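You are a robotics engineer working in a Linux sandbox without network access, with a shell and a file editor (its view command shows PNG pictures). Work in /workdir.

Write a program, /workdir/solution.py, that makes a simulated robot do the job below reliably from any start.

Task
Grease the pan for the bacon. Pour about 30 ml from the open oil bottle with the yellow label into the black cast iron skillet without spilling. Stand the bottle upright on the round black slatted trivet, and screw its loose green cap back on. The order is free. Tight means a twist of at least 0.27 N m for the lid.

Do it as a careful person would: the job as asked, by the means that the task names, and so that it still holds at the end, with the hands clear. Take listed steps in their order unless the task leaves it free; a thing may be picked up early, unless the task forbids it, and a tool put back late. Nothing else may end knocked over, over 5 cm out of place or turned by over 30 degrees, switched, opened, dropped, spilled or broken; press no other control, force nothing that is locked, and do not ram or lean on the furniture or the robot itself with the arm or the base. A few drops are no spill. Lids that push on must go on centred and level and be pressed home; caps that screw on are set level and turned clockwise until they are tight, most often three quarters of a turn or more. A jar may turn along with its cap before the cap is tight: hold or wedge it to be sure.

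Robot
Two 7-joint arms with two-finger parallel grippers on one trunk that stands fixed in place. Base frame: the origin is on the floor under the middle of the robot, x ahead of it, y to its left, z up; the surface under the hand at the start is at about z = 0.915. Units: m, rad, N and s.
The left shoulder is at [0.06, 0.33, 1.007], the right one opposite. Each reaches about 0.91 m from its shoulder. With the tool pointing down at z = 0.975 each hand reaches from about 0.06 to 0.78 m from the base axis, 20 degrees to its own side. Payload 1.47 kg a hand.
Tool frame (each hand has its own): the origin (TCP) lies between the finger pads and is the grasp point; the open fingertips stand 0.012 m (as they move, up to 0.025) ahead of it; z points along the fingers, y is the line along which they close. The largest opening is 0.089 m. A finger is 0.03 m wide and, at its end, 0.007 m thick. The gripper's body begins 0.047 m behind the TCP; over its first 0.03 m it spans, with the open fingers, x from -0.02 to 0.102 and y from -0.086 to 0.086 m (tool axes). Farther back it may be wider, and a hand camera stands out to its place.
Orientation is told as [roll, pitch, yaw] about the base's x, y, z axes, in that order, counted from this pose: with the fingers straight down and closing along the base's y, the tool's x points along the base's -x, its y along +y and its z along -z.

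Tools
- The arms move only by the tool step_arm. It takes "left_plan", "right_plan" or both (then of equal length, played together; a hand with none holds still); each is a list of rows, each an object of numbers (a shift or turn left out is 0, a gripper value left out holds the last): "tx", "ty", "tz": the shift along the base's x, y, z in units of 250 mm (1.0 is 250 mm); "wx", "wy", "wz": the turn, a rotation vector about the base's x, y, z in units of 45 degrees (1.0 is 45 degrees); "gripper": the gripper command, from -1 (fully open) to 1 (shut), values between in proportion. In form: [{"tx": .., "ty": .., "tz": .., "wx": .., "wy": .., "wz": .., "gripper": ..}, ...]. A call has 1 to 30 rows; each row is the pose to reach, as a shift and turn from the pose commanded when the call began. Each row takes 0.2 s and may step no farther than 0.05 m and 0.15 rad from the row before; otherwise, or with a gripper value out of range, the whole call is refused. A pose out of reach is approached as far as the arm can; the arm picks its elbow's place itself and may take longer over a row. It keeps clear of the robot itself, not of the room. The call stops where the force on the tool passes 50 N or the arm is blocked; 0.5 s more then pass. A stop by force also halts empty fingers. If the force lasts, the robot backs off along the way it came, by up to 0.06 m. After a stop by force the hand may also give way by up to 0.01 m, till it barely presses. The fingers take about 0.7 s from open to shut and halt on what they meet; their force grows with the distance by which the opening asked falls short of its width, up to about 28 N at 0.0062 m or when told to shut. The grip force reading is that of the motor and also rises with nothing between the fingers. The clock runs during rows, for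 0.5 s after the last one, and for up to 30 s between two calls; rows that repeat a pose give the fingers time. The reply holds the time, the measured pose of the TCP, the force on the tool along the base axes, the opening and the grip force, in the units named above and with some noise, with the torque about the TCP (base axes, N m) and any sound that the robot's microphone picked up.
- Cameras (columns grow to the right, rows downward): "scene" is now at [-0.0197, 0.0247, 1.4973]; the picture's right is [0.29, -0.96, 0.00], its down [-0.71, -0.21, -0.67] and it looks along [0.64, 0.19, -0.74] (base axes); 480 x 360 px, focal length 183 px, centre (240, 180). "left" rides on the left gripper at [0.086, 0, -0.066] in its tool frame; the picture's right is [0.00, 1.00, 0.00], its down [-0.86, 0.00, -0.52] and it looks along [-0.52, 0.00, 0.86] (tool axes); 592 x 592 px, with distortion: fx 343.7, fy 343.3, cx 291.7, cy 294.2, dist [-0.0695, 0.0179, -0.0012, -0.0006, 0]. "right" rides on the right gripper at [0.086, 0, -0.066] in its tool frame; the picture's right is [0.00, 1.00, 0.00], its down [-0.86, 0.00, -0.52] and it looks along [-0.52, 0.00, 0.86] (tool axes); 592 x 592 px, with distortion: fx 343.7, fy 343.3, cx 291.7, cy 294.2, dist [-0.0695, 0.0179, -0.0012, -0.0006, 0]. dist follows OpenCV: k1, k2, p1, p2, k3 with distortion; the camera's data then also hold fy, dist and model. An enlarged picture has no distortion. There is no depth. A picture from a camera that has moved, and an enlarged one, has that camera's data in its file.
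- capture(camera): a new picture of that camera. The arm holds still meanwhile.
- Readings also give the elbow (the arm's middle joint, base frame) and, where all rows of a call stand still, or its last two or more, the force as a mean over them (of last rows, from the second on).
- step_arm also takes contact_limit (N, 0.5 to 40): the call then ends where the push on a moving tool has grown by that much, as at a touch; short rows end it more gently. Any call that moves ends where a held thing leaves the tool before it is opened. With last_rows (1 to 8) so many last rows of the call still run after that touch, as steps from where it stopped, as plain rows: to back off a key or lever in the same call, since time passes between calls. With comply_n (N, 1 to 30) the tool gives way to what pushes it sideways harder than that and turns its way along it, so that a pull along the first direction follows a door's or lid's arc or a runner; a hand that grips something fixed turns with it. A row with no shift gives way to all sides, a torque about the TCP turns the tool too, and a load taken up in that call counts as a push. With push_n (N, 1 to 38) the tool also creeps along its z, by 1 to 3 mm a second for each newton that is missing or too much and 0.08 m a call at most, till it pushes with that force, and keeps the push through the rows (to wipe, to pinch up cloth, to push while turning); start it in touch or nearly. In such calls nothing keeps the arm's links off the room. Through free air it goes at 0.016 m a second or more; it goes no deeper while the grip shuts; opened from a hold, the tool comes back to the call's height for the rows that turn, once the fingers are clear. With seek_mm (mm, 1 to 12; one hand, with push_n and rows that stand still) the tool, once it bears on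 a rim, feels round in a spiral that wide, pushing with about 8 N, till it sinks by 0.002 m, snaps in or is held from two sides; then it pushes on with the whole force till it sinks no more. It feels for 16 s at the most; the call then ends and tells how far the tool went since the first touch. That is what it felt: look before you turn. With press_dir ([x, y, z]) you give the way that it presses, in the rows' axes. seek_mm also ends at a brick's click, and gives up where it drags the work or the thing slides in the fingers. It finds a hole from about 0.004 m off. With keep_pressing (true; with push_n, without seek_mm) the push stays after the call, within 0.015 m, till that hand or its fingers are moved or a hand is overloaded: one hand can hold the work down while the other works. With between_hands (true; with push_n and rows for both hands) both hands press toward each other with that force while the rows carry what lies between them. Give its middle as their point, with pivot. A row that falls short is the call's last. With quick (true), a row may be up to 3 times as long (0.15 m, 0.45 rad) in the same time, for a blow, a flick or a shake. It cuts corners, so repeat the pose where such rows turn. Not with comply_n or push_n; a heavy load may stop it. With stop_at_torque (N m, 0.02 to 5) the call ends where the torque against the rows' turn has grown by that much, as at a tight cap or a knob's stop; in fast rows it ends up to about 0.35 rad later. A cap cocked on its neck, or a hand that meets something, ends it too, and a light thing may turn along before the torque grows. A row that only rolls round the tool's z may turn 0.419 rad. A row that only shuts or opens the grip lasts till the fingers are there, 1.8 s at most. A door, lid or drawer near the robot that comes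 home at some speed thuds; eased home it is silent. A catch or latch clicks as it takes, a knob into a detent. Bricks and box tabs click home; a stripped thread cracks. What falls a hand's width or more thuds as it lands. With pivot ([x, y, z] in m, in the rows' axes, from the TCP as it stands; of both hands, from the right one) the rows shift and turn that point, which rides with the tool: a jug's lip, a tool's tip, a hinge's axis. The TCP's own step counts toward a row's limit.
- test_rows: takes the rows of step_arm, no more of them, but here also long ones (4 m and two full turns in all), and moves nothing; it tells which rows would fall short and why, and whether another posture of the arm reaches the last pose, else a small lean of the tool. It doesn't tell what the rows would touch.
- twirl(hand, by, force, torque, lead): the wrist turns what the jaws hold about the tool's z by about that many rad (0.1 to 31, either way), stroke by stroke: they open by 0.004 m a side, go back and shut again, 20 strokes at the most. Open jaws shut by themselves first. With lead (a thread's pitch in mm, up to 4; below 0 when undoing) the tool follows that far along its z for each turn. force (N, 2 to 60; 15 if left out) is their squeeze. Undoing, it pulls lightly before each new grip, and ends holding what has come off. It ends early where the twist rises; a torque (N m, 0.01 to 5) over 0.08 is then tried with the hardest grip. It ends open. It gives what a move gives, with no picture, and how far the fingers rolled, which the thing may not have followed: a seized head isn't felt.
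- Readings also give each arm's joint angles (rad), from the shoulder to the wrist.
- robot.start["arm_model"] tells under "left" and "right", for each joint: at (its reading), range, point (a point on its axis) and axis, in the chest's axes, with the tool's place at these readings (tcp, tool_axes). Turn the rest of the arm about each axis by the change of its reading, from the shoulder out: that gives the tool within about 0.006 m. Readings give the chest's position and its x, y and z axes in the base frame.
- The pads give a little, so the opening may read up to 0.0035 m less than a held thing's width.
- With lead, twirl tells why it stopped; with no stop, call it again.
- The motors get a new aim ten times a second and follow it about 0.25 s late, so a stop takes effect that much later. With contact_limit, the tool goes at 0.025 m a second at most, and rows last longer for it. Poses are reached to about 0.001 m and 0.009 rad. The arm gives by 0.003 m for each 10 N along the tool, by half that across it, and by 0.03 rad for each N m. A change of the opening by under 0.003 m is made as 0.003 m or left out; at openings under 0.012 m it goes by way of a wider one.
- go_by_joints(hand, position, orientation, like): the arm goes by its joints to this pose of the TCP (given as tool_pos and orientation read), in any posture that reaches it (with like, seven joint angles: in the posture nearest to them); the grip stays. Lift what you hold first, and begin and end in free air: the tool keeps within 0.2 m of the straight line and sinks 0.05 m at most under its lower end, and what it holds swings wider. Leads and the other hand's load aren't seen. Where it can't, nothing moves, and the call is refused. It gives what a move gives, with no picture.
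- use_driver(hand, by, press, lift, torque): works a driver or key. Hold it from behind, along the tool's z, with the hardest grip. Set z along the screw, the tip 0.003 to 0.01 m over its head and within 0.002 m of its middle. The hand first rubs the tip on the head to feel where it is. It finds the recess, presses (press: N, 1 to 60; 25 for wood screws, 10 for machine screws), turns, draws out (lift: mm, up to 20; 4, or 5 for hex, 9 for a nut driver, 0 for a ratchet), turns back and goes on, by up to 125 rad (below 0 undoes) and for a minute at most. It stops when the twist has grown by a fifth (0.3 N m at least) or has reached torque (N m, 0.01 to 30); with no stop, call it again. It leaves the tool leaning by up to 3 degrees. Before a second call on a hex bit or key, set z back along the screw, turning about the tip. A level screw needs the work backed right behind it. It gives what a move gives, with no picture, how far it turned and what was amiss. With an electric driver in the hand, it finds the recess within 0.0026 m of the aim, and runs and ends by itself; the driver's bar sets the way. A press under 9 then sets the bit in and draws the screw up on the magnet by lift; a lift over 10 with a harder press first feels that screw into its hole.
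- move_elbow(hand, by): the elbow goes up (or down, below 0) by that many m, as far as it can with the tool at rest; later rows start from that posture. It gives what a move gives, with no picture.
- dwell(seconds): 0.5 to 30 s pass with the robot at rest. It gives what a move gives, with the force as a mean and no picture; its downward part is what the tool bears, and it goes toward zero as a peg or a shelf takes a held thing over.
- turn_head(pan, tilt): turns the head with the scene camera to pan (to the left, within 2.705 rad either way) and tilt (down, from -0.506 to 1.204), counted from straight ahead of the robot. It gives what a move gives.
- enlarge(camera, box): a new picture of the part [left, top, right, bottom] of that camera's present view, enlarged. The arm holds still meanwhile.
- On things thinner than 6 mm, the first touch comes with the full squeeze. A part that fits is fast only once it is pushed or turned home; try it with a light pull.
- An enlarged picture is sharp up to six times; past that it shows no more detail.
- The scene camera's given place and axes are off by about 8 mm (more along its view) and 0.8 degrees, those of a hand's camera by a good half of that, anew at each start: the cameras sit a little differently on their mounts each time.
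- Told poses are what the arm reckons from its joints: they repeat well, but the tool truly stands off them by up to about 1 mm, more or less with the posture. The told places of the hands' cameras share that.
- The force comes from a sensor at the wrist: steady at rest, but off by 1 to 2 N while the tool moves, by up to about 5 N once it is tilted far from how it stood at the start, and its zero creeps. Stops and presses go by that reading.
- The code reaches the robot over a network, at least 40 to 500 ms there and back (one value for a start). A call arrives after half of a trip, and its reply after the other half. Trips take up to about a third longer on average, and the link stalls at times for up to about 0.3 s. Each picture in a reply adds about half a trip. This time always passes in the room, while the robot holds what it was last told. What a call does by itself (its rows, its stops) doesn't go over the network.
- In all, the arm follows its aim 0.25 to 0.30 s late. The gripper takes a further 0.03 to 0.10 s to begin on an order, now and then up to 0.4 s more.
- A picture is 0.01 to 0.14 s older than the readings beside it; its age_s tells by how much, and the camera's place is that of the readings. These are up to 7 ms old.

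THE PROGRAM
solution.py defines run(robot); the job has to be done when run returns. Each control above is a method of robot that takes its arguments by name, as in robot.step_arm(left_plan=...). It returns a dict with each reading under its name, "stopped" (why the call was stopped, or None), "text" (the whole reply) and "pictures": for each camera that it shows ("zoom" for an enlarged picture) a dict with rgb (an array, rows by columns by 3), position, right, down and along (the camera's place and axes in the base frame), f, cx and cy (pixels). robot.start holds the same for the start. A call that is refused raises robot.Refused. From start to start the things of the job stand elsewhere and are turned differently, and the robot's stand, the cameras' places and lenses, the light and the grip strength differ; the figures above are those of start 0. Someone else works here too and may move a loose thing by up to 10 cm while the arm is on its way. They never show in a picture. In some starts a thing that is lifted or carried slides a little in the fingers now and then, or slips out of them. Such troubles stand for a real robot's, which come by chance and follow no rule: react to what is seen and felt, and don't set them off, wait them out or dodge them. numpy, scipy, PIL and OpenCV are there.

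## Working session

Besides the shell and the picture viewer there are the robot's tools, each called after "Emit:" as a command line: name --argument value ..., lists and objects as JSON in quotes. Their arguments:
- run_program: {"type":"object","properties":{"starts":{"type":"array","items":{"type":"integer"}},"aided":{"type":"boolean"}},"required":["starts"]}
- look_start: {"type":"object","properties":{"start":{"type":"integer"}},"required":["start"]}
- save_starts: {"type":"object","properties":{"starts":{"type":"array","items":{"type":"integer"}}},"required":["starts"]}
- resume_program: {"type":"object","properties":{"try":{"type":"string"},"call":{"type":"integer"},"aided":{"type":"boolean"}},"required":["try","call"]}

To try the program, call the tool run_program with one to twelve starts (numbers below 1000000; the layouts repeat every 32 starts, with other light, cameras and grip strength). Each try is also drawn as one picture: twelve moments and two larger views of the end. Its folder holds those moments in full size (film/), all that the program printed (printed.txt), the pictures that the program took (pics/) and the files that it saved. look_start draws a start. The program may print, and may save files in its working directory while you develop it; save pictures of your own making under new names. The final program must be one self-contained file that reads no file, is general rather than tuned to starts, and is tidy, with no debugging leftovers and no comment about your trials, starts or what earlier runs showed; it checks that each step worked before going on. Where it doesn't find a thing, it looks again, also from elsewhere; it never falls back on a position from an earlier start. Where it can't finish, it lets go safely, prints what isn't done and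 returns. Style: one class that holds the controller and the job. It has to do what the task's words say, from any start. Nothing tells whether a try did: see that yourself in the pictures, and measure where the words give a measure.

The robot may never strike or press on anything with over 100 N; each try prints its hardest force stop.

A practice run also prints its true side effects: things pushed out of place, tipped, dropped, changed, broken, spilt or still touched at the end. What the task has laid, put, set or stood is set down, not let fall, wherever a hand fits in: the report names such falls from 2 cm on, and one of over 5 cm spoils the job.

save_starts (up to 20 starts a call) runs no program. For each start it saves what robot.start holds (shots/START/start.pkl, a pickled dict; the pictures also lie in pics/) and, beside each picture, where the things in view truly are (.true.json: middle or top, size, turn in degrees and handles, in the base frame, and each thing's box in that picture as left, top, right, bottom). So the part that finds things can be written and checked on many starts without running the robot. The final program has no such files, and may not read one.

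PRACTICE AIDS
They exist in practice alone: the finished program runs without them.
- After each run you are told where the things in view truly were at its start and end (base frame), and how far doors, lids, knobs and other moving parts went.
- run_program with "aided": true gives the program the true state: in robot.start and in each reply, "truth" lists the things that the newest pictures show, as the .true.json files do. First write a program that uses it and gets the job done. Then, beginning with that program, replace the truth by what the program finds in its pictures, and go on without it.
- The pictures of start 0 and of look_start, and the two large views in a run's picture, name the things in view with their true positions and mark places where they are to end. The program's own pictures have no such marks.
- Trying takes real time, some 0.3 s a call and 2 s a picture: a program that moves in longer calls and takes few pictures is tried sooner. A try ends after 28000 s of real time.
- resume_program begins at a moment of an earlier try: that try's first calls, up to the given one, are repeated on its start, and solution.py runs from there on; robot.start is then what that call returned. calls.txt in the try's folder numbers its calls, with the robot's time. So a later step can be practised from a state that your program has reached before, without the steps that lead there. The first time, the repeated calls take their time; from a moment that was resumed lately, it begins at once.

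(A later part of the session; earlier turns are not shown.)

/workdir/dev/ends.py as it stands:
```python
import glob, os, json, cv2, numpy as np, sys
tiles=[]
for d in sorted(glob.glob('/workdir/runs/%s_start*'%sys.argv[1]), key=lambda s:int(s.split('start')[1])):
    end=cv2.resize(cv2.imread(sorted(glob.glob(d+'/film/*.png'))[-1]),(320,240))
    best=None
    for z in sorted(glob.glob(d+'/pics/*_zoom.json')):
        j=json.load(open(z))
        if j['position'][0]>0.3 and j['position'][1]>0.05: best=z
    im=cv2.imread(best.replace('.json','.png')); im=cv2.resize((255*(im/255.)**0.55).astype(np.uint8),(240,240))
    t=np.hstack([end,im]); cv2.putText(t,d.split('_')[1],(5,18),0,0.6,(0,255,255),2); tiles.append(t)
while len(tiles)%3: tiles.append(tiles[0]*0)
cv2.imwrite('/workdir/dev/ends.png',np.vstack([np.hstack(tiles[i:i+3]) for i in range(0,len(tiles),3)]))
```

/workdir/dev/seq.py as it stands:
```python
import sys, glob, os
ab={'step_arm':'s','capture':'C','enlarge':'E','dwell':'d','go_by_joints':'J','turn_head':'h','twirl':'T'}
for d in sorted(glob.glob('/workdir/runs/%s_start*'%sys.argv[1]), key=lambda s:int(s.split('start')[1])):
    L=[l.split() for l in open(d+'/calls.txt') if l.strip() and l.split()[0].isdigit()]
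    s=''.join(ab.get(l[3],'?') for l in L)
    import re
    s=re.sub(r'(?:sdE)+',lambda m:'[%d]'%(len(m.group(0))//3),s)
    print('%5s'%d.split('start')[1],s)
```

View /workdir/dev/ends.png

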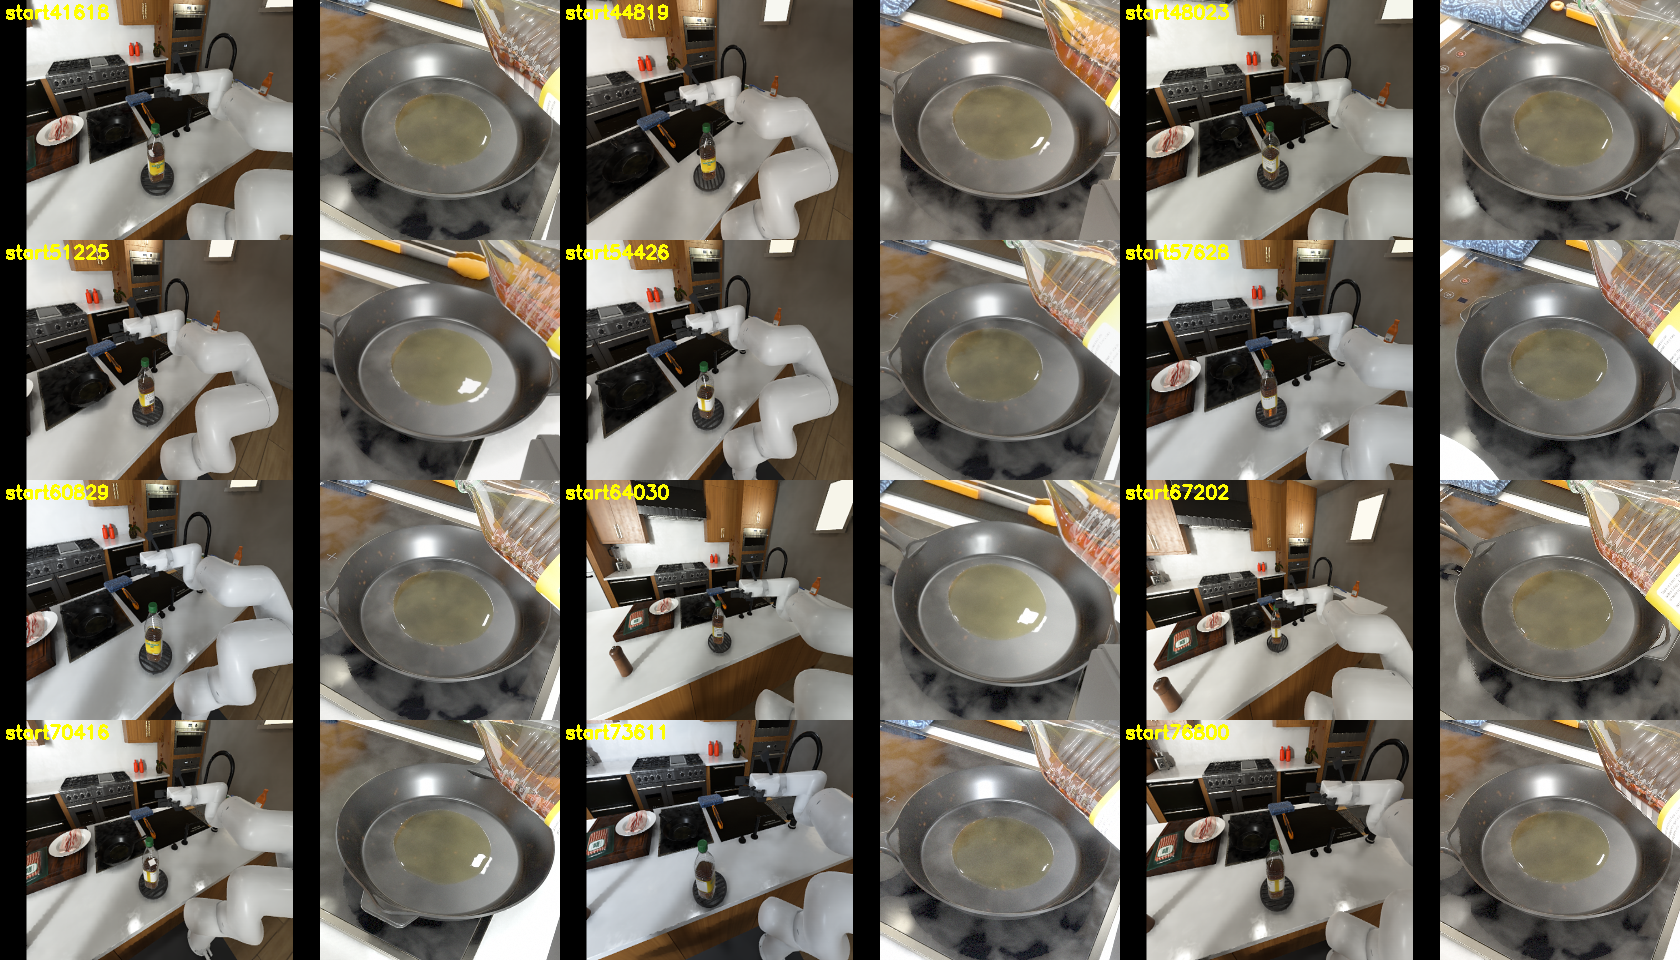

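Emit:
run_program --starts '[96001,128003,160004,192005,224006,256007,288008,320009,352010,384012]'

```text
start 96001: the program ran to its end; ended at 312 s after 177 calls; force stops 0; side effects: none; picture: runs/035_start96001/film.png
truly, at the start (base frame, m): sunflower oil bottle middle [0.449, 0.186, 1.051], turned 30.0 degrees; cast iron skillet middle [0.796, -0.078, 0.954], turned -179.0 degrees; trivet top [0.439, -0.178, 0.933], turned 178.0 degrees; lid middle [0.41, 0.02, 0.924], turned -90.0 degrees; trivet middle [0.439, -0.178, 0.924], turned 178.0 degrees; pepper mill middle [0.45, 0.45, 1.005], turned -90.0 degrees
truly, at the end (base frame, m): sunflower oil bottle middle [0.436, -0.173, 1.069], turned 39.0 degrees; cast iron skillet middle [0.796, -0.078, 0.954], turned -179.0 degrees; lid middle [0.436, -0.173, 1.201], turned -77.0 degrees; pepper mill middle [0.45, 0.45, 1.005], turned -90.0 degrees; trivet middle [0.439, -0.178, 0.924], turned 178.0 degrees; soap pump middle [0.634, -0.562, 1.053], slid to -0.0 (shut 0.0, open 0.014)
truly, parts that move: soap pump slides from 0 (shut) to 14 (open) mm: -0 at the start, -0 to -0 on the way, -0 at the end; soap spout collar turns from 0 (shut) to 60 (open) degrees: 0 at the start, 0 to 0 on the way, 0 at the end; disposer button slides from 0 (shut) to 6 (open) mm: -0 at the start, -0 to -0 on the way, -0 at the end
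About 29 ml of oil are in the skillet.
All done.

start 128003: the program ran to its end; ended at 345 s after 169 calls; force stops 0; side effects: none; picture: runs/035_start128003/film.png
truly, at the start (base frame, m): sunflower oil bottle middle [0.503, -0.021, 1.051], turned 144.0 degrees; cast iron skillet middle [0.859, -0.027, 0.954], turned -10.0 degrees; trivet top [0.47, -0.261, 0.933], turned 134.0 degrees; lid middle [0.36, 0.07, 0.924], turned -90.0 degrees; trivet middle [0.47, -0.261, 0.924], turned 134.0 degrees
truly, at the end (base frame, m): sunflower oil bottle middle [0.47, -0.253, 1.069], turned 150.0 degrees; cast iron skillet middle [0.859, -0.027, 0.954], turned -10.0 degrees; lid middle [0.47, -0.253, 1.201], turned -102.0 degrees; pepper mill middle [0.4, 0.5, 1.005], turned -90.0 degrees; trivet middle [0.47, -0.261, 0.924], turned 134.0 degrees; soap pump middle [0.584, -0.512, 1.053], slid to -0.0 (shut 0.0, open 0.014); disposer button middle [0.578, -0.392, 0.933], slid to -0.0 (shut 0.0, open 0.006)
truly, parts that move: soap pump slides from 0 (shut) to 14 (open) mm: -0 at the start, -0 to -0 on the way, -0 at the end; soap spout collar turns from 0 (shut) to 60 (open) degrees: 0 at the start, 0 to 0 on the way, 0 at the end; disposer button slides from 0 (shut) to 6 (open) mm: -0 at the start, -0 to -0 on the way, -0 at the end
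About 31 ml of oil are in the skillet.
All done.

start 160004: the program ran to its end; ended at 362 s after 177 calls; force stops 0; side effects: none; picture: runs/035_start160004/film.png
truly, at the start (base frame, m): sunflower oil bottle middle [0.385, 0.035, 1.051], turned -92.0 degrees; cast iron skillet middle [0.803, -0.036, 0.954], turned -176.0 degrees; trivet top [0.411, -0.178, 0.933], turned -82.0 degrees; lid middle [0.31, 0.02, 0.924], turned -90.0 degrees; trivet middle [0.411, -0.178, 0.924], turned -82.0 degrees; pepper mill middle [0.35, 0.45, 1.005], turned -90.0 degrees
truly, at the end (base frame, m): sunflower oil bottle middle [0.41, -0.172, 1.069], turned -101.0 degrees; cast iron skillet middle [0.803, -0.036, 0.954], turned -176.0 degrees; lid middle [0.41, -0.172, 1.201], turned -79.0 degrees; pepper mill middle [0.35, 0.45, 1.005], turned -90.0 degrees; trivet middle [0.411, -0.178, 0.924], turned -82.0 degrees; soap pump middle [0.534, -0.562, 1.053], slid to -0.0 (shut 0.0, open 0.014); disposer button middle [0.528, -0.442, 0.933], slid to -0.0 (shut 0.0, open 0.006)
truly, parts that move: soap pump slides from 0 (shut) to 14 (open) mm: -0 at the start, -0 to -0 on the way, -0 at the end; soap spout collar turns from 0 (shut) to 60 (open) degrees: 0 at the start, 0 to 0 on the way, 0 at the end; disposer button slides from 0 (shut) to 6 (open) mm: -0 at the start, -0 to -0 on the way, -0 at the end; hob minus key slides from 0 (shut) to 2 (open) mm: -0 at the start, -0 to -0 on the way, -0 at the end; hob plus key slides from 0 (shut) to 2 (open) mm: -0 at the start, -0 to -0 on the way, -0 at the end; small zone key slides from 0 (shut) to 2 (open) mm: -0 at the start, -0 to -0 on the way, -0 at the end; hob power key slides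 from 0 (shut) to 2 (open) mm: -0 at the start, -0 to -0 on the way, -0 at the end; large zone key slides from 0 (shut) to 2 (open) mm: -0 at the start, -0 to -0 on the way, -0 at the end
About 30 ml of oil are in the skillet.
All done.

start 192005: the program ran to its end; ended at 285 s after 168 calls; force stops 0; side effects: none; picture: runs/035_start192005/film.png
truly, at the start (base frame, m): sunflower oil bottle middle [0.388, 0.231, 1.051], turned -91.0 degrees; cast iron skillet middle [0.756, -0.004, 0.954], turned 171.0 degrees; trivet top [0.412, -0.149, 0.933], turned -91.0 degrees; soap pump middle [0.534, -0.512, 1.053], slid to -0.0 (shut 0.0, open 0.014); soap spout collar middle [0.534, -0.496, 1.031], turned to 0.0 degrees (shut 0.0, open 60.0); pepper mill middle [0.35, 0.5, 1.005], turned -90.0 degrees; lid middle [0.31, 0.07, 0.924], turned -90.0 degrees; trivet middle [0.412, -0.149, 0.924], turned -91.0 degrees; disposer button middle [0.528, -0.392, 0.933], slid to -0.0 (shut 0.0, open 0.006)
truly, at the end (base frame, m): sunflower oil bottle middle [0.409, -0.152, 1.069], turned -95.0 degrees; cast iron skillet middle [0.756, -0.004, 0.954], turned 171.0 degrees; lid middle [0.409, -0.152, 1.201], turned -80.0 degrees; pepper mill middle [0.35, 0.5, 1.005], turned -90.0 degrees; soap pump middle [0.534, -0.512, 1.053], slid to -0.0 (shut 0.0, open 0.014); trivet middle [0.412, -0.149, 0.924], turned -91.0 degrees; disposer button middle [0.528, -0.392, 0.933], slid to -0.0 (shut 0.0, open 0.006)
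truly, parts that move: soap pump slides from 0 (shut) to 14 (open) mm: -0 at the start, -0 to -0 on the way, -0 at the end; soap spout collar turns from 0 (shut) to 60 (open) degrees: 0 at the start, 0 to 0 on the way, 0 at the end; disposer button slides from 0 (shut) to 6 (open) mm: -0 at the start, -0 to -0 on the way, -0 at the end; large zone key slides from 0 (shut) to 2 (open) mm: -0 at the start, -0 to -0 on the way, -0 at the end; hob minus key slides from 0 (shut) to 2 (open) mm: -0 at the start, -0 to -0 on the way, -0 at the end
About 29 ml of oil are in the skillet.
All done.

start 224006: the program ran to its end; ended at 305 s after 173 calls; force stops 0; side effects: none; picture: runs/035_start224006/film.png
truly, at the start (base frame, m): sunflower oil bottle middle [0.345, 0.201, 1.051], turned 48.0 degrees; cast iron skillet middle [0.936, -0.054, 0.954], turned -7.0 degrees; trivet top [0.486, -0.058, 0.933], turned 87.0 degrees; soap pump middle [0.584, -0.562, 1.053], slid to -0.0 (shut 0.0, open 0.014); disposer button middle [0.578, -0.442, 0.933], slid to -0.0 (shut 0.0, open 0.006); trivet middle [0.486, -0.058, 0.924], turned 87.0 degrees
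truly, at the end (base frame, m): sunflower oil bottle middle [0.491, -0.052, 1.069], turned 27.0 degrees; cast iron skillet middle [0.936, -0.054, 0.954], turned -7.0 degrees; lid middle [0.491, -0.052, 1.201], turned -91.0 degrees; pepper mill middle [0.4, 0.45, 1.005], turned -90.0 degrees; soap pump middle [0.584, -0.562, 1.053], slid to -0.0 (shut 0.0, open 0.014); trivet middle [0.486, -0.058, 0.924], turned 87.0 degrees; disposer button middle [0.578, -0.442, 0.933], slid to -0.0 (shut 0.0, open 0.006)
truly, parts that move: soap pump slides from 0 (shut) to 14 (open) mm: -0 at the start, -0 to -0 on the way, -0 at the end; disposer button slides from 0 (shut) to 6 (open) mm: -0 at the start, -0 to -0 on the way, -0 at the end; hob minus key slides from 0 (shut) to 2 (open) mm: -0 at the start, -0 to -0 on the way, -0 at the end; hob plus key slides from 0 (shut) to 2 (open) mm: -0 at the start, -0 to -0 on the way, -0 at the end; large zone key slides from 0 (shut) to 2 (open) mm: -0 at the start, -0 to -0 on the way, -0 at the end
About 31 ml of oil are in the skillet.
All done.

start 256007: the program ran to its end; ended at 657 s after 329 calls; force stops 0; side effects: none; picture: runs/035_start256007/film.png
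truly, at the start (base frame, m): sunflower oil bottle middle [0.475, 0.147, 1.051], turned 15.0 degrees; cast iron skillet middle [0.858, -0.124, 0.954], turned -1.0 degrees; trivet top [0.398, -0.422, 0.933], turned -141.0 degrees; lid middle [0.36, -0.03, 0.924], turned -90.0 degrees; pepper mill middle [0.4, 0.4, 1.005], turned -90.0 degrees
truly, at the end (base frame, m): sunflower oil bottle middle [0.406, -0.415, 1.069], turned -37.0 degrees; cast iron skillet middle [0.858, -0.124, 0.954], turned -1.0 degrees; lid middle [0.406, -0.415, 1.201], turned -109.0 degrees; pepper mill middle [0.4, 0.4, 1.005], turned -90.0 degrees; trivet middle [0.398, -0.422, 0.924], turned -141.0 degrees
truly, parts that move: disposer button slides from 0 (shut) to 6 (open) mm: -0 at the start, -0 to -0 on the way, -0 at the end; soap pump slides from 0 (shut) to 14 (open) mm: -0 at the start, -0 to -0 on the way, -0 at the end; soap spout collar turns from 0 (shut) to 60 (open) degrees: 0 at the start, 0 to 0 on the way, 0 at the end
Trouble: the left hand did not get to [0.39 0.27 1.25]: stopped in row 12 (left hand): the held thing left the tool; the commanded pose is now the measured one
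About 29 ml of oil are in the skillet.
All done.

start 288008: the program ran to its end; ended at 295 s after 179 calls; force stops 0; side effects: none; picture: runs/035_start288008/film.png
truly, at the start (base frame, m): sunflower oil bottle middle [0.498, 0.277, 1.051], turned -71.0 degrees; cast iron skillet middle [0.801, -0.032, 0.954], turned -7.0 degrees; trivet top [0.426, -0.187, 0.933], turned 28.0 degrees; pepper mill middle [0.4, 0.5, 1.005], turned -90.0 degrees; lid middle [0.36, 0.07, 0.924], turned -90.0 degrees; trivet middle [0.426, -0.187, 0.924], turned 28.0 degrees
truly, at the end (base frame, m): sunflower oil bottle middle [0.426, -0.182, 1.069], turned -96.0 degrees; cast iron skillet middle [0.801, -0.032, 0.954], turned -7.0 degrees; lid middle [0.426, -0.182, 1.201], turned -87.0 degrees; pepper mill middle [0.4, 0.5, 1.005], turned -90.0 degrees; soap pump middle [0.584, -0.512, 1.053], slid to -0.0 (shut 0.0, open 0.014); trivet middle [0.426, -0.187, 0.924], turned 28.0 degrees; disposer button middle [0.578, -0.392, 0.933], slid to -0.0 (shut 0.0, open 0.006)
truly, parts that move: soap pump slides from 0 (shut) to 14 (open) mm: -0 at the start, -0 to -0 on the way, -0 at the end; soap spout collar turns from 0 (shut) to 60 (open) degrees: 0 at the start, 0 to 0 on the way, 0 at the end; disposer button slides from 0 (shut) to 6 (open) mm: -0 at the start, -0 to -0 on the way, -0 at the end
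About 29 ml of oil are in the skillet.
All done.

start 320009: the program ran to its end; ended at 314 s after 168 calls; force stops 0; side effects: none; picture: runs/035_start320009/film.png
truly, at the start (base frame, m): sunflower oil bottle middle [0.44, 0.027, 1.051], turned -122.0 degrees; cast iron skillet middle [0.759, -0.081, 0.954], turned -14.0 degrees; trivet top [0.33, -0.187, 0.933], turned -110.0 degrees; trivet middle [0.33, -0.187, 0.924], turned -110.0 degrees; lid middle [0.31, 0.02, 0.924], turned -90.0 degrees
truly, at the end (base frame, m): sunflower oil bottle middle [0.324, -0.181, 1.069], turned -85.0 degrees; cast iron skillet middle [0.759, -0.081, 0.954], turned -14.0 degrees; lid middle [0.324, -0.181, 1.201], turned -55.0 degrees; pepper mill middle [0.35, 0.45, 1.005], turned -90.0 degrees; trivet middle [0.33, -0.187, 0.924], turned -110.0 degrees; soap pump middle [0.534, -0.562, 1.053], slid to -0.0 (shut 0.0, open 0.014); disposer button middle [0.528, -0.442, 0.933], slid to -0.0 (shut 0.0, open 0.006)
truly, parts that move: soap pump slides from 0 (shut) to 14 (open) mm: -0 at the start, -0 to -0 on the way, -0 at the end; soap spout collar turns from 0 (shut) to 60 (open) degrees: 0 at the start, 0 to 0 on the way, 0 at the end; disposer button slides from 0 (shut) to 6 (open) mm: -0 at the start, -0 to -0 on the way, -0 at the end
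About 30 ml of oil are in the skillet.
All done.

start 352010: the program ran to its end; ended at 300 s after 170 calls; force stops 0; side effects: none; picture: runs/035_start352010/film.png
truly, at the start (base frame, m): sunflower oil bottle middle [0.503, 0.173, 1.051], turned -17.0 degrees; cast iron skillet middle [0.891, -0.023, 0.954], turned 12.0 degrees; trivet top [0.532, -0.341, 0.933], turned 19.0 degrees; lid middle [0.46, 0.07, 0.924], turned -90.0 degrees
truly, at the end (base frame, m): sunflower oil bottle middle [0.542, -0.337, 1.069], turned -51.0 degrees; cast iron skillet middle [0.891, -0.023, 0.954], turned 12.0 degrees; trivet top [0.532, -0.341, 0.933], turned 19.0 degrees; lid middle [0.542, -0.337, 1.201], turned -118.0 degrees; trivet middle [0.532, -0.341, 0.924], turned 19.0 degrees; pepper mill middle [0.5, 0.5, 1.005], turned -90.0 degrees; soap pump middle [0.684, -0.512, 1.053], slid to -0.0 (shut 0.0, open 0.014); soap spout collar middle [0.684, -0.496, 1.031], turned to 0.0 degrees (shut 0.0, open 60.0)
truly, parts that move: soap pump slides from 0 (shut) to 14 (open) mm: -0 at the start, -0 to -0 on the way, -0 at the end; soap spout collar turns from 0 (shut) to 60 (open) degrees: 0 at the start, 0 to 0 on the way, 0 at the end; disposer button slides from 0 (shut) to 6 (open) mm: -0 at the start, -0 to -0 on the way, -0 at the end; tap lever turns from 0 (shut) to 60 (open) degrees: -0 at the start, -0 to -0 on the way, -0 at the end
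About 30 ml of oil are in the skillet.
All done.

start 384012: the program ran to its end; ended at 301 s after 170 calls; force stops 0; side effects: none; picture: runs/035_start384012/film.png
truly, at the start (base frame, m): sunflower oil bottle middle [0.444, 0.152, 1.051], turned -119.0 degrees; cast iron skillet middle [0.765, -0.053, 0.954], turned 175.0 degrees; trivet top [0.418, -0.184, 0.933], turned -116.0 degrees; lid middle [0.31, 0.02, 0.924], turned -90.0 degrees; trivet middle [0.418, -0.184, 0.924], turned -116.0 degrees; pepper mill middle [0.35, 0.45, 1.005], turned -90.0 degrees
truly, at the end (base frame, m): sunflower oil bottle middle [0.419, -0.18, 1.069], turned -104.0 degrees; cast iron skillet middle [0.765, -0.053, 0.954], turned 175.0 degrees; lid middle [0.419, -0.18, 1.201], turned -77.0 degrees; pepper mill middle [0.35, 0.45, 1.005], turned -90.0 degrees; trivet middle [0.418, -0.184, 0.924], turned -116.0 degrees; soap pump middle [0.534, -0.562, 1.053], slid to -0.0 (shut 0.0, open 0.014); disposer button middle [0.528, -0.442, 0.933], slid to -0.0 (shut 0.0, open 0.006)
truly, parts that move: soap pump slides from 0 (shut) to 14 (open) mm: -0 at the start, -0 to -0 on the way, -0 at the end; disposer button slides from 0 (shut) to 6 (open) mm: -0 at the start, -0 to -0 on the way, -0 at the end; large zone key slides from 0 (shut) to 2 (open) mm: -0 at the start, -0 to -0 on the way, -0 at the end; hob minus key slides from 0 (shut) to 2 (open) mm: -0 at the start, -0 to -0 on the way, -0 at the end
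About 29 ml of oil are in the skillet.
All done.
```

Emit:
run_program --starts '[416013,448014,480015,512017,544020,576021,608022,640024,672027,704031]'

```text
start 416013: the program ran to its end; ended at 339 s after 175 calls; force stops 0; side effects: none; picture: runs/036_start416013/film.png
truly, at the start (base frame, m): sunflower oil bottle middle [0.454, 0.118, 1.051], turned -116.0 degrees; cast iron skillet middle [0.829, 0.007, 0.954], turned 171.0 degrees; trivet top [0.372, -0.338, 0.933], turned -146.0 degrees; lid middle [0.36, 0.07, 0.924], turned -90.0 degrees; trivet middle [0.372, -0.338, 0.924], turned -146.0 degrees
truly, at the end (base frame, m): sunflower oil bottle middle [0.377, -0.335, 1.069], turned -117.0 degrees; cast iron skillet middle [0.829, 0.007, 0.954], turned 171.0 degrees; lid middle [0.377, -0.335, 1.201], turned -92.0 degrees; pepper mill middle [0.4, 0.5, 1.005], turned -90.0 degrees; soap pump middle [0.584, -0.512, 1.053], slid to -0.0 (shut 0.0, open 0.014); soap spout collar middle [0.584, -0.496, 1.031], turned to 0.0 degrees (shut 0.0, open 60.0); trivet middle [0.372, -0.338, 0.924], turned -146.0 degrees; disposer button middle [0.578, -0.392, 0.933], slid to -0.0 (shut 0.0, open 0.006)
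truly, parts that move: soap pump slides from 0 (shut) to 14 (open) mm: -0 at the start, -0 to -0 on the way, -0 at the end; soap spout collar turns from 0 (shut) to 60 (open) degrees: 0 at the start, 0 to 0 on the way, 0 at the end; disposer button slides from 0 (shut) to 6 (open) mm: -0 at the start, -0 to -0 on the way, -0 at the end; hob minus key slides from 0 (shut) to 2 (open) mm: -0 at the start, -0 to -0 on the way, -0 at the end; large zone key slides from 0 (shut) to 2 (open) mm: -0 at the start, -0 to -0 on the way, -0 at the end; hob plus key slides from 0 (shut) to 2 (open) mm: -0 at the start, -0 to -0 on the way, -0 at the end; tap lever turns from 0 (shut) to 60 (open) degrees: -0 at the start, -0 to -0 on the way, -0 at the end
About 31 ml of oil are in the skillet.
All done.

start 448014: the program ran to its end; ended at 320 s after 176 calls; force stops 0; side effects: none; picture: runs/036_start448014/film.png
truly, at the start (base frame, m): sunflower oil bottle middle [0.487, 0.303, 1.051], turned 130.0 degrees; cast iron skillet middle [0.758, -0.141, 0.954], turned 9.0 degrees; trivet top [0.384, -0.24, 0.933], turned -96.0 degrees; lid middle [0.36, -0.03, 0.924], turned -90.0 degrees; pepper mill middle [0.4, 0.4, 1.005], turned -90.0 degrees; trivet middle [0.384, -0.24, 0.924], turned -96.0 degrees
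truly, at the end (base frame, m): sunflower oil bottle middle [0.391, -0.236, 1.069], turned 125.0 degrees; cast iron skillet middle [0.758, -0.141, 0.954], turned 9.0 degrees; lid middle [0.391, -0.236, 1.201], turned -85.0 degrees; pepper mill middle [0.4, 0.4, 1.005], turned -90.0 degrees; trivet middle [0.384, -0.24, 0.924], turned -96.0 degrees
truly, parts that move: soap pump slides from 0 (shut) to 14 (open) mm: -0 at the start, -0 to -0 on the way, -0 at the end; disposer button slides from 0 (shut) to 6 (open) mm: -0 at the start, -0 to -0 on the way, -0 at the end
About 31 ml of oil are in the skillet.
All done.

start 480015: the program ran to its end; ended at 487 s after 234 calls; force stops 0; side effects: none; picture: runs/036_start480015/film.png
truly, at the start (base frame, m): sunflower oil bottle middle [0.454, 0.316, 1.051], turned 133.0 degrees; cast iron skillet middle [0.75, 0.034, 0.954], turned 179.0 degrees; trivet top [0.357, -0.234, 0.933], turned 21.0 degrees; trivet middle [0.357, -0.234, 0.924], turned 21.0 degrees; soap pump middle [0.534, -0.512, 1.053], slid to -0.0 (shut 0.0, open 0.014); soap spout collar middle [0.534, -0.496, 1.031], turned to 0.0 degrees (shut 0.0, open 60.0); disposer button middle [0.528, -0.392, 0.933], slid to -0.0 (shut 0.0, open 0.006); lid middle [0.31, 0.07, 0.924], turned -90.0 degrees
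truly, at the end (base frame, m): sunflower oil bottle middle [0.355, -0.23, 1.069], turned 110.0 degrees; cast iron skillet middle [0.75, 0.034, 0.954], turned 179.0 degrees; lid middle [0.355, -0.23, 1.201], turned -94.0 degrees; pepper mill middle [0.35, 0.5, 1.005], turned -90.0 degrees; soap pump middle [0.534, -0.512, 1.053], slid to -0.0 (shut 0.0, open 0.014); soap spout collar middle [0.534, -0.496, 1.031], turned to 0.0 degrees (shut 0.0, open 60.0); trivet middle [0.357, -0.234, 0.924], turned 21.0 degrees; disposer button middle [0.528, -0.392, 0.933], slid to -0.0 (shut 0.0, open 0.006)
truly, parts that move: soap pump slides from 0 (shut) to 14 (open) mm: -0 at the start, -0 to -0 on the way, -0 at the end; soap spout collar turns from 0 (shut) to 60 (open) degrees: 0 at the start, 0 to 0 on the way, 0 at the end; disposer button slides from 0 (shut) to 6 (open) mm: -0 at the start, -0 to -0 on the way, -0 at the end
About 32 ml of oil are in the skillet.
All done.

start 512017: the program ran to its end; ended at 347 s after 174 calls; force stops 0; side effects: none; picture: runs/036_start512017/film.png
truly, at the start (base frame, m): sunflower oil bottle middle [0.45, 0.109, 1.051], turned -104.0 degrees; cast iron skillet middle [0.822, 0.05, 0.954], turned 39.0 degrees; trivet top [0.429, -0.289, 0.933], turned -47.0 degrees; lid middle [0.36, 0.07, 0.924], turned -90.0 degrees; trivet middle [0.429, -0.289, 0.924], turned -47.0 degrees
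truly, at the end (base frame, m): sunflower oil bottle middle [0.435, -0.281, 1.069], turned -112.0 degrees; cast iron skillet middle [0.822, 0.05, 0.954], turned 39.0 degrees; lid middle [0.435, -0.281, 1.201], turned -98.0 degrees; pepper mill middle [0.4, 0.5, 1.005], turned -90.0 degrees; trivet middle [0.429, -0.289, 0.924], turned -47.0 degrees; soap pump middle [0.584, -0.512, 1.053], slid to -0.0 (shut 0.0, open 0.014); soap spout collar middle [0.584, -0.496, 1.031], turned to 0.0 degrees (shut 0.0, open 60.0); disposer button middle [0.578, -0.392, 0.933], slid to -0.0 (shut 0.0, open 0.006)
truly, parts that move: soap pump slides from 0 (shut) to 14 (open) mm: -0 at the start, -0 to -0 on the way, -0 at the end; soap spout collar turns from 0 (shut) to 60 (open) degrees: 0 at the start, 0 to 0 on the way, 0 at the end; disposer button slides from 0 (shut) to 6 (open) mm: -0 at the start, -0 to -0 on the way, -0 at the end
About 30 ml of oil are in the skillet.
All done.

start 544020: the program ran to its end; ended at 307 s after 173 calls; force stops 0; side effects: none; picture: runs/036_start544020/film.png
truly, at the start (base frame, m): sunflower oil bottle middle [0.405, 0.331, 1.051], turned -29.0 degrees; cast iron skillet middle [0.819, -0.094, 0.954], turned 7.0 degrees; trivet top [0.429, -0.273, 0.933], turned -130.0 degrees; trivet middle [0.429, -0.273, 0.924], turned -130.0 degrees; soap pump middle [0.584, -0.562, 1.053], slid to -0.0 (shut 0.0, open 0.014); disposer button middle [0.578, -0.442, 0.933], slid to -0.0 (shut 0.0, open 0.006); lid middle [0.36, 0.02, 0.924], turned -90.0 degrees
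truly, at the end (base frame, m): sunflower oil bottle middle [0.443, -0.264, 1.069], turned -51.0 degrees; cast iron skillet middle [0.819, -0.094, 0.954], turned 7.0 degrees; trivet top [0.429, -0.273, 0.933], turned -130.0 degrees; lid middle [0.443, -0.264, 1.201], turned -96.0 degrees; pepper mill middle [0.4, 0.45, 1.005], turned -90.0 degrees; trivet middle [0.429, -0.273, 0.924], turned -130.0 degrees; soap pump middle [0.584, -0.562, 1.053], slid to -0.0 (shut 0.0, open 0.014); disposer button middle [0.578, -0.442, 0.933], slid to -0.0 (shut 0.0, open 0.006)
truly, parts that move: soap pump slides from 0 (shut) to 14 (open) mm: -0 at the start, -0 to -0 on the way, -0 at the end; disposer button slides from 0 (shut) to 6 (open) mm: -0 at the start, -0 to -0 on the way, -0 at the end
About 31 ml of oil are in the skillet.
All done.

start 576021: the program ran to its end; ended at 315 s after 177 calls; force stops 0; side effects: none; picture: runs/036_start576021/film.png
truly, at the start (base frame, m): sunflower oil bottle middle [0.471, 0.313, 1.051], turned -30.0 degrees; cast iron skillet middle [0.832, -0.048, 0.954], turned -171.0 degrees; trivet top [0.359, -0.22, 0.933], turned -153.0 degrees; trivet middle [0.359, -0.22, 0.924], turned -153.0 degrees; soap pump middle [0.584, -0.562, 1.053], slid to -0.0 (shut 0.0, open 0.014); pepper mill middle [0.4, 0.45, 1.005], turned -90.0 degrees; lid middle [0.36, 0.02, 0.924], turned -90.0 degrees
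truly, at the end (base frame, m): sunflower oil bottle middle [0.357, -0.222, 1.069], turned -38.0 degrees; cast iron skillet middle [0.832, -0.048, 0.954], turned -171.0 degrees; lid middle [0.357, -0.222, 1.201], turned -81.0 degrees; pepper mill middle [0.4, 0.45, 1.005], turned -90.0 degrees; trivet middle [0.359, -0.22, 0.924], turned -153.0 degrees; soap pump middle [0.584, -0.562, 1.053], slid to -0.0 (shut 0.0, open 0.014); disposer button middle [0.578, -0.442, 0.933], slid to -0.0 (shut 0.0, open 0.006)
truly, parts that move: soap pump slides from 0 (shut) to 14 (open) mm: -0 at the start, -0 to -0 on the way, -0 at the end; disposer button slides from 0 (shut) to 6 (open) mm: -0 at the start, -0 to -0 on the way, -0 at the end; hob minus key slides from 0 (shut) to 2 (open) mm: -0 at the start, -0 to -0 on the way, -0 at the end; hob plus key slides from 0 (shut) to 2 (open) mm: -0 at the start, -0 to -0 on the way, -0 at the end; large zone key slides from 0 (shut) to 2 (open) mm: -0 at the start, -0 to -0 on the way, -0 at the end
About 30 ml of oil are in the skillet.
All done.

start 608022: the program ran to its end; ended at 282 s after 164 calls; force stops 0; side effects: none; picture: runs/036_start608022/film.png
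truly, at the start (base frame, m): sunflower oil bottle middle [0.466, 0.287, 1.051], turned -145.0 degrees; cast iron skillet middle [0.899, -0.048, 0.954], turned -1.0 degrees; trivet top [0.358, -0.326, 0.933], turned -34.0 degrees; trivet middle [0.358, -0.326, 0.924], turned -34.0 degrees; lid middle [0.36, 0.02, 0.924], turned -90.0 degrees; soap pump middle [0.584, -0.562, 1.053], slid to -0.0 (shut 0.0, open 0.014); pepper mill middle [0.4, 0.45, 1.005], turned -90.0 degrees
truly, at the end (base frame, m): sunflower oil bottle middle [0.36, -0.319, 1.069], turned -154.0 degrees; cast iron skillet middle [0.899, -0.048, 0.954], turned -1.0 degrees; lid middle [0.36, -0.319, 1.201], turned -90.0 degrees; pepper mill middle [0.4, 0.45, 1.005], turned -90.0 degrees; trivet middle [0.358, -0.326, 0.924], turned -34.0 degrees; soap pump middle [0.584, -0.562, 1.053], slid to -0.0 (shut 0.0, open 0.014); soap spout collar middle [0.584, -0.546, 1.031], turned to 0.0 degrees (shut 0.0, open 60.0); disposer button middle [0.578, -0.442, 0.933], slid to -0.0 (shut 0.0, open 0.006)
truly, parts that move: soap pump slides from 0 (shut) to 14 (open) mm: -0 at the start, -0 to -0 on the way, -0 at the end; disposer button slides from 0 (shut) to 6 (open) mm: -0 at the start, -0 to -0 on the way, -0 at the end; soap spout collar turns from 0 (shut) to 60 (open) degrees: 0 at the start, 0 to 0 on the way, 0 at the end
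About 31 ml of oil are in the skillet.
All done.

start 640024: the program ran to its end; ended at 298 s after 179 calls; force stops 0; side effects: none; picture: runs/036_start640024/film.png
truly, at the start (base frame, m): sunflower oil bottle middle [0.456, 0.281, 1.051], turned -92.0 degrees; cast iron skillet middle [0.798, -0.109, 0.954], turned -176.0 degrees; trivet top [0.411, -0.38, 0.933], turned -50.0 degrees; trivet middle [0.411, -0.38, 0.924], turned -50.0 degrees; pepper mill middle [0.4, 0.4, 1.005], turned -90.0 degrees; lid middle [0.36, -0.03, 0.924], turned -90.0 degrees
truly, at the end (base frame, m): sunflower oil bottle middle [0.412, -0.38, 1.069], turned -121.0 degrees; cast iron skillet middle [0.798, -0.109, 0.954], turned -176.0 degrees; lid middle [0.412, -0.38, 1.201], turned -110.0 degrees; pepper mill middle [0.4, 0.4, 1.005], turned -90.0 degrees; trivet middle [0.411, -0.38, 0.924], turned -50.0 degrees
truly, parts that move: large zone key slides from 0 (shut) to 2 (open) mm: -0 at the start, -0 to -0 on the way, -0 at the end; disposer button slides from 0 (shut) to 6 (open) mm: -0 at the start, -0 to -0 on the way, -0 at the end; soap pump slides from 0 (shut) to 14 (open) mm: -0 at the start, -0 to -0 on the way, -0 at the end
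About 29 ml of oil are in the skillet.
All done.

start 672027: the program ran to its end; ended at 291 s after 167 calls; force stops 0; side effects: none; picture: runs/036_start672027/film.png
truly, at the start (base frame, m): sunflower oil bottle middle [0.45, 0.339, 1.051], turned 50.0 degrees; cast iron skillet middle [0.862, -0.012, 0.954], turned -13.0 degrees; trivet top [0.332, -0.173, 0.933], turned -128.0 degrees; trivet middle [0.332, -0.173, 0.924], turned -128.0 degrees; lid middle [0.36, 0.07, 0.924], turned -90.0 degrees
truly, at the end (base frame, m): sunflower oil bottle middle [0.327, -0.167, 1.069], turned 57.0 degrees; cast iron skillet middle [0.862, -0.012, 0.954], turned -13.0 degrees; lid middle [0.327, -0.167, 1.201], turned -86.0 degrees; pepper mill middle [0.4, 0.5, 1.005], turned -90.0 degrees; soap pump middle [0.584, -0.512, 1.053], slid to -0.0 (shut 0.0, open 0.014); trivet middle [0.332, -0.173, 0.924], turned -128.0 degrees; disposer button middle [0.578, -0.392, 0.933], slid to -0.0 (shut 0.0, open 0.006)
truly, parts that move: soap pump slides from 0 (shut) to 14 (open) mm: -0 at the start, -0 to -0 on the way, -0 at the end; soap spout collar turns from 0 (shut) to 60 (open) degrees: 0 at the start, 0 to 0 on the way, 0 at the end; disposer button slides from 0 (shut) to 6 (open) mm: -0 at the start, -0 to -0 on the way, -0 at the end
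About 29 ml of oil are in the skillet.
All done.

start 704031: the program ran to its end; ended at 300 s after 196 calls; force stops 0; side effects: none; picture: runs/036_start704031/film.png
truly, at the start (base frame, m): sunflower oil bottle middle [0.395, 0.189, 1.051], turned 83.0 degrees; cast iron skillet middle [0.849, -0.03, 0.954], turned 4.0 degrees; trivet top [0.419, -0.121, 0.933], turned 59.0 degrees; lid middle [0.36, 0.07, 0.924], turned -90.0 degrees; trivet middle [0.419, -0.121, 0.924], turned 59.0 degrees
truly, at the end (base frame, m): sunflower oil bottle middle [0.417, -0.115, 1.069], turned 84.0 degrees; cast iron skillet middle [0.849, -0.03, 0.954], turned 4.0 degrees; lid middle [0.417, -0.115, 1.201], turned -79.0 degrees; pepper mill middle [0.4, 0.5, 1.005], turned -90.0 degrees; soap pump middle [0.584, -0.512, 1.053], slid to -0.0 (shut 0.0, open 0.014); trivet middle [0.419, -0.121, 0.924], turned 59.0 degrees; disposer button middle [0.578, -0.392, 0.933], slid to -0.0 (shut 0.0, open 0.006)
truly, parts that move: soap pump slides from 0 (shut) to 14 (open) mm: -0 at the start, -0 to -0 on the way, -0 at the end; soap spout collar turns from 0 (shut) to 60 (open) degrees: 0 at the start, 0 to 0 on the way, 0 at the end; disposer button slides from 0 (shut) to 6 (open) mm: -0 at the start, -0 to -0 on the way, -0 at the end
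About 29 ml of oil are in the skillet.
All done.
```

```bash
cd /workdir; (python dev/seq.py 035; python dev/seq.py 036) | sed 's/hCE/e/g'; python dev/ends.py 035; mv dev/ends.png dev/ends35.png; python dev/ends.py 036; mv dev/ends.png dev/ends36.png; cmp solution.py runs/036_start704031/solution.py && cmp solution.py runs/034_start41618/solution.py && echo same
```

```text
96001 JsJhCehCessCsCsssEsEdssedseJsCEssEEdE[10]ssssJsehCCCCssCsCssssssCsCsssessdsdsesdsdsdsdsCsCsCsCsCssTsssJEsesehCsehCssdsdehCsssse
128003 JsJhCehCessCsCsEsEdssedseJsCEssEEdE[11]ssssJsehCCCCssCsCsssssssCsCsssessdsdsesdsdsdsdsCsCsCsCsCssTsssJEsesehCssdsdCsssse
160004 JsJhCehCessCsCsEsEdssedseJsCEssEEdE[10]ssssJsehCCCCssCsCssssssCsCssssessdsdesEsdsdsdsdsdsCsCsssCsCsCssTsssJEsesehCsehCssdsdCsssse
192005 JsJhCehCessCsCsEsEdssedseJsCEssEEdE[12]ssssJsehCCCCssCsCssssssCsCsssessdsdsesdsdsdsCsCssCsCssTsssJEsesehCssdsdCsssse
224006 JsJhCehCessCsCsssEsEdssedseJsCEssEEdE[12]ssssJsehCCCCssCsCssssssCsCsssessdsdsesdsdsdsdsdsCsCsCsCssTsssJEsesehCssdsdCsssse
256007 JsJhCehCessCsCssEsEdsseEsdsdsdsdsdssdsdesEsdssedseJsCEssEEdE[12]ssssJsehCCCCssCsCssssssCsCssssJsehCCCCssCsCsssssssCssssssssssssssssJCCssCsCsssssssssssssssssssJCCssCsCssssssssCsCsssessdsdsesdsdsdsdsCsCsCsCsCssssTsssJEsessdsdesEsdssessdsdesEsdssesehCssdsdehCsssse
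288008 JsJhCehCessCsCsEsEdssedseJsCEssEEdE[1]EEE[9]ssssJsehCCCCssCsCssssssCsCsssessdsdsesdsdsdsdsCsCsssCsCsCssssTsssJEsessehCsehCssdsdCsssse
320009 JsJhCehCessCsCsEsEdssedsEJsCEssEEdE[11]ssssJsehCCCCssCsCssssssCsCsssessdsdsesdsdsdsdsCsCsCsCsCssssTsssJEsesehCssdsdCsssse
352010 JsJhCehCessCsCssEsEdssedseJsCEssEEdE[11]ssssJsehCCCCssCsCsssssssCsCsssessdsdsesdsdsdsdsCsCsssCsCssTsssJEsesehCssdsdCsssse
384012 JsJhCehCessCsCssEsEdssedseJsCEssEEdE[11]ssssJsehCCCCssCsCssssssCsCsssessdsdsesdsdsdsdsCsCsCsCsCsssTsssJEsesehCssdsdCsssse
416013 JsJhCehCessCsCsEsEdssedseJsCEssEEdE[11]ssssJsehCCCCssCsCssssssCsCsssessdsdsesdsdsdsdsCsCsCsCsCsssTsssJEsesehCsehCssdsdCsssse
448014 JsJhCehCessCsCsEsEdssedseJsCEssEEdE[10]ssssJsehCCCCssCsCssssssssCsCsssessdsdsesdsdsdsdsCsCssCsCsCssssTsssJEsesehCsehCssdsdCsssse
480015 JsJhCehCessCsCssEsEdssessdsdesEsdssessdsdesEsdssessdsdesEsdssedseJsCEssEEdE[10]ssssJsehCCCCssCsCssssssssCsCsssessdsdsesdsdsdsdsdsCsCsCsCsCssssTsssJEsesehCssehCssdsdehCsssse
512017 JsJhCehCessCsCsEsEdssedseJsCEssEEdE[10]ssssJsehCCCCssCsCssssssCsCsssessdsdsesdsdsdsdsdsCsCssCsCsCssTsssJEsesehCsehCssdsdCsssse
544020 JsJhCehCessCsCsEsEdssedseJsCEssEEdE[10]ssssJsehCCCCssCsCssssssCsCsssessdsdsesdsdsdsdsCsCsCsCsCssssTsssJEsesehCsehCssdsdCsssse
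576021 JsJhCehCessCsCsEsEdssedseJsCEssEEdE[12]ssssJsehCCCCssCsCssssssCsCsssessdsdsesdsdsdsCsCsCsCsCssssTsssJEsesehCsehCssdsdCsssse
608022 JsJhCehCessCsCsEsEdssedseJsCEssEEdE[9]ssssJsehCCCCssCsCssssssCsCsssessdsdsesdsdsdsdsdsCsCsCsCsCssTsssJEsesehCssdsdCsssse
640024 JsJhCehCessCsCsEsEdssedseJsCEssEEdE[9]ssssJsehCCCCssCsCssssssCsCsssessdsdsesdsdsdsdsCsCsssCsCssTsssJEsessdsdesEsdssesehCssdsdCsssse
672027 JsJhCehCessCsCsEsEdssedseJsCEssEEdE[10]ssssJsehCCCCssCsCssssssCsCsssessdsdsesdsdsdsdsdsCsCsssCsCssTsssJEsesehCssdsdCsssse
704031 JsJhCehCessCsCsssEsEdssedseJsCEssEEdE[3]EEEEEE[2]EEEEEsEEE[1]EEEEEE[5]ssssJsehCCCCssCsCssssssCsCsssessdsdsesdsdsdsCsCssCsCssssTsssJEsesehCsehCssdsdCsssse
same
```

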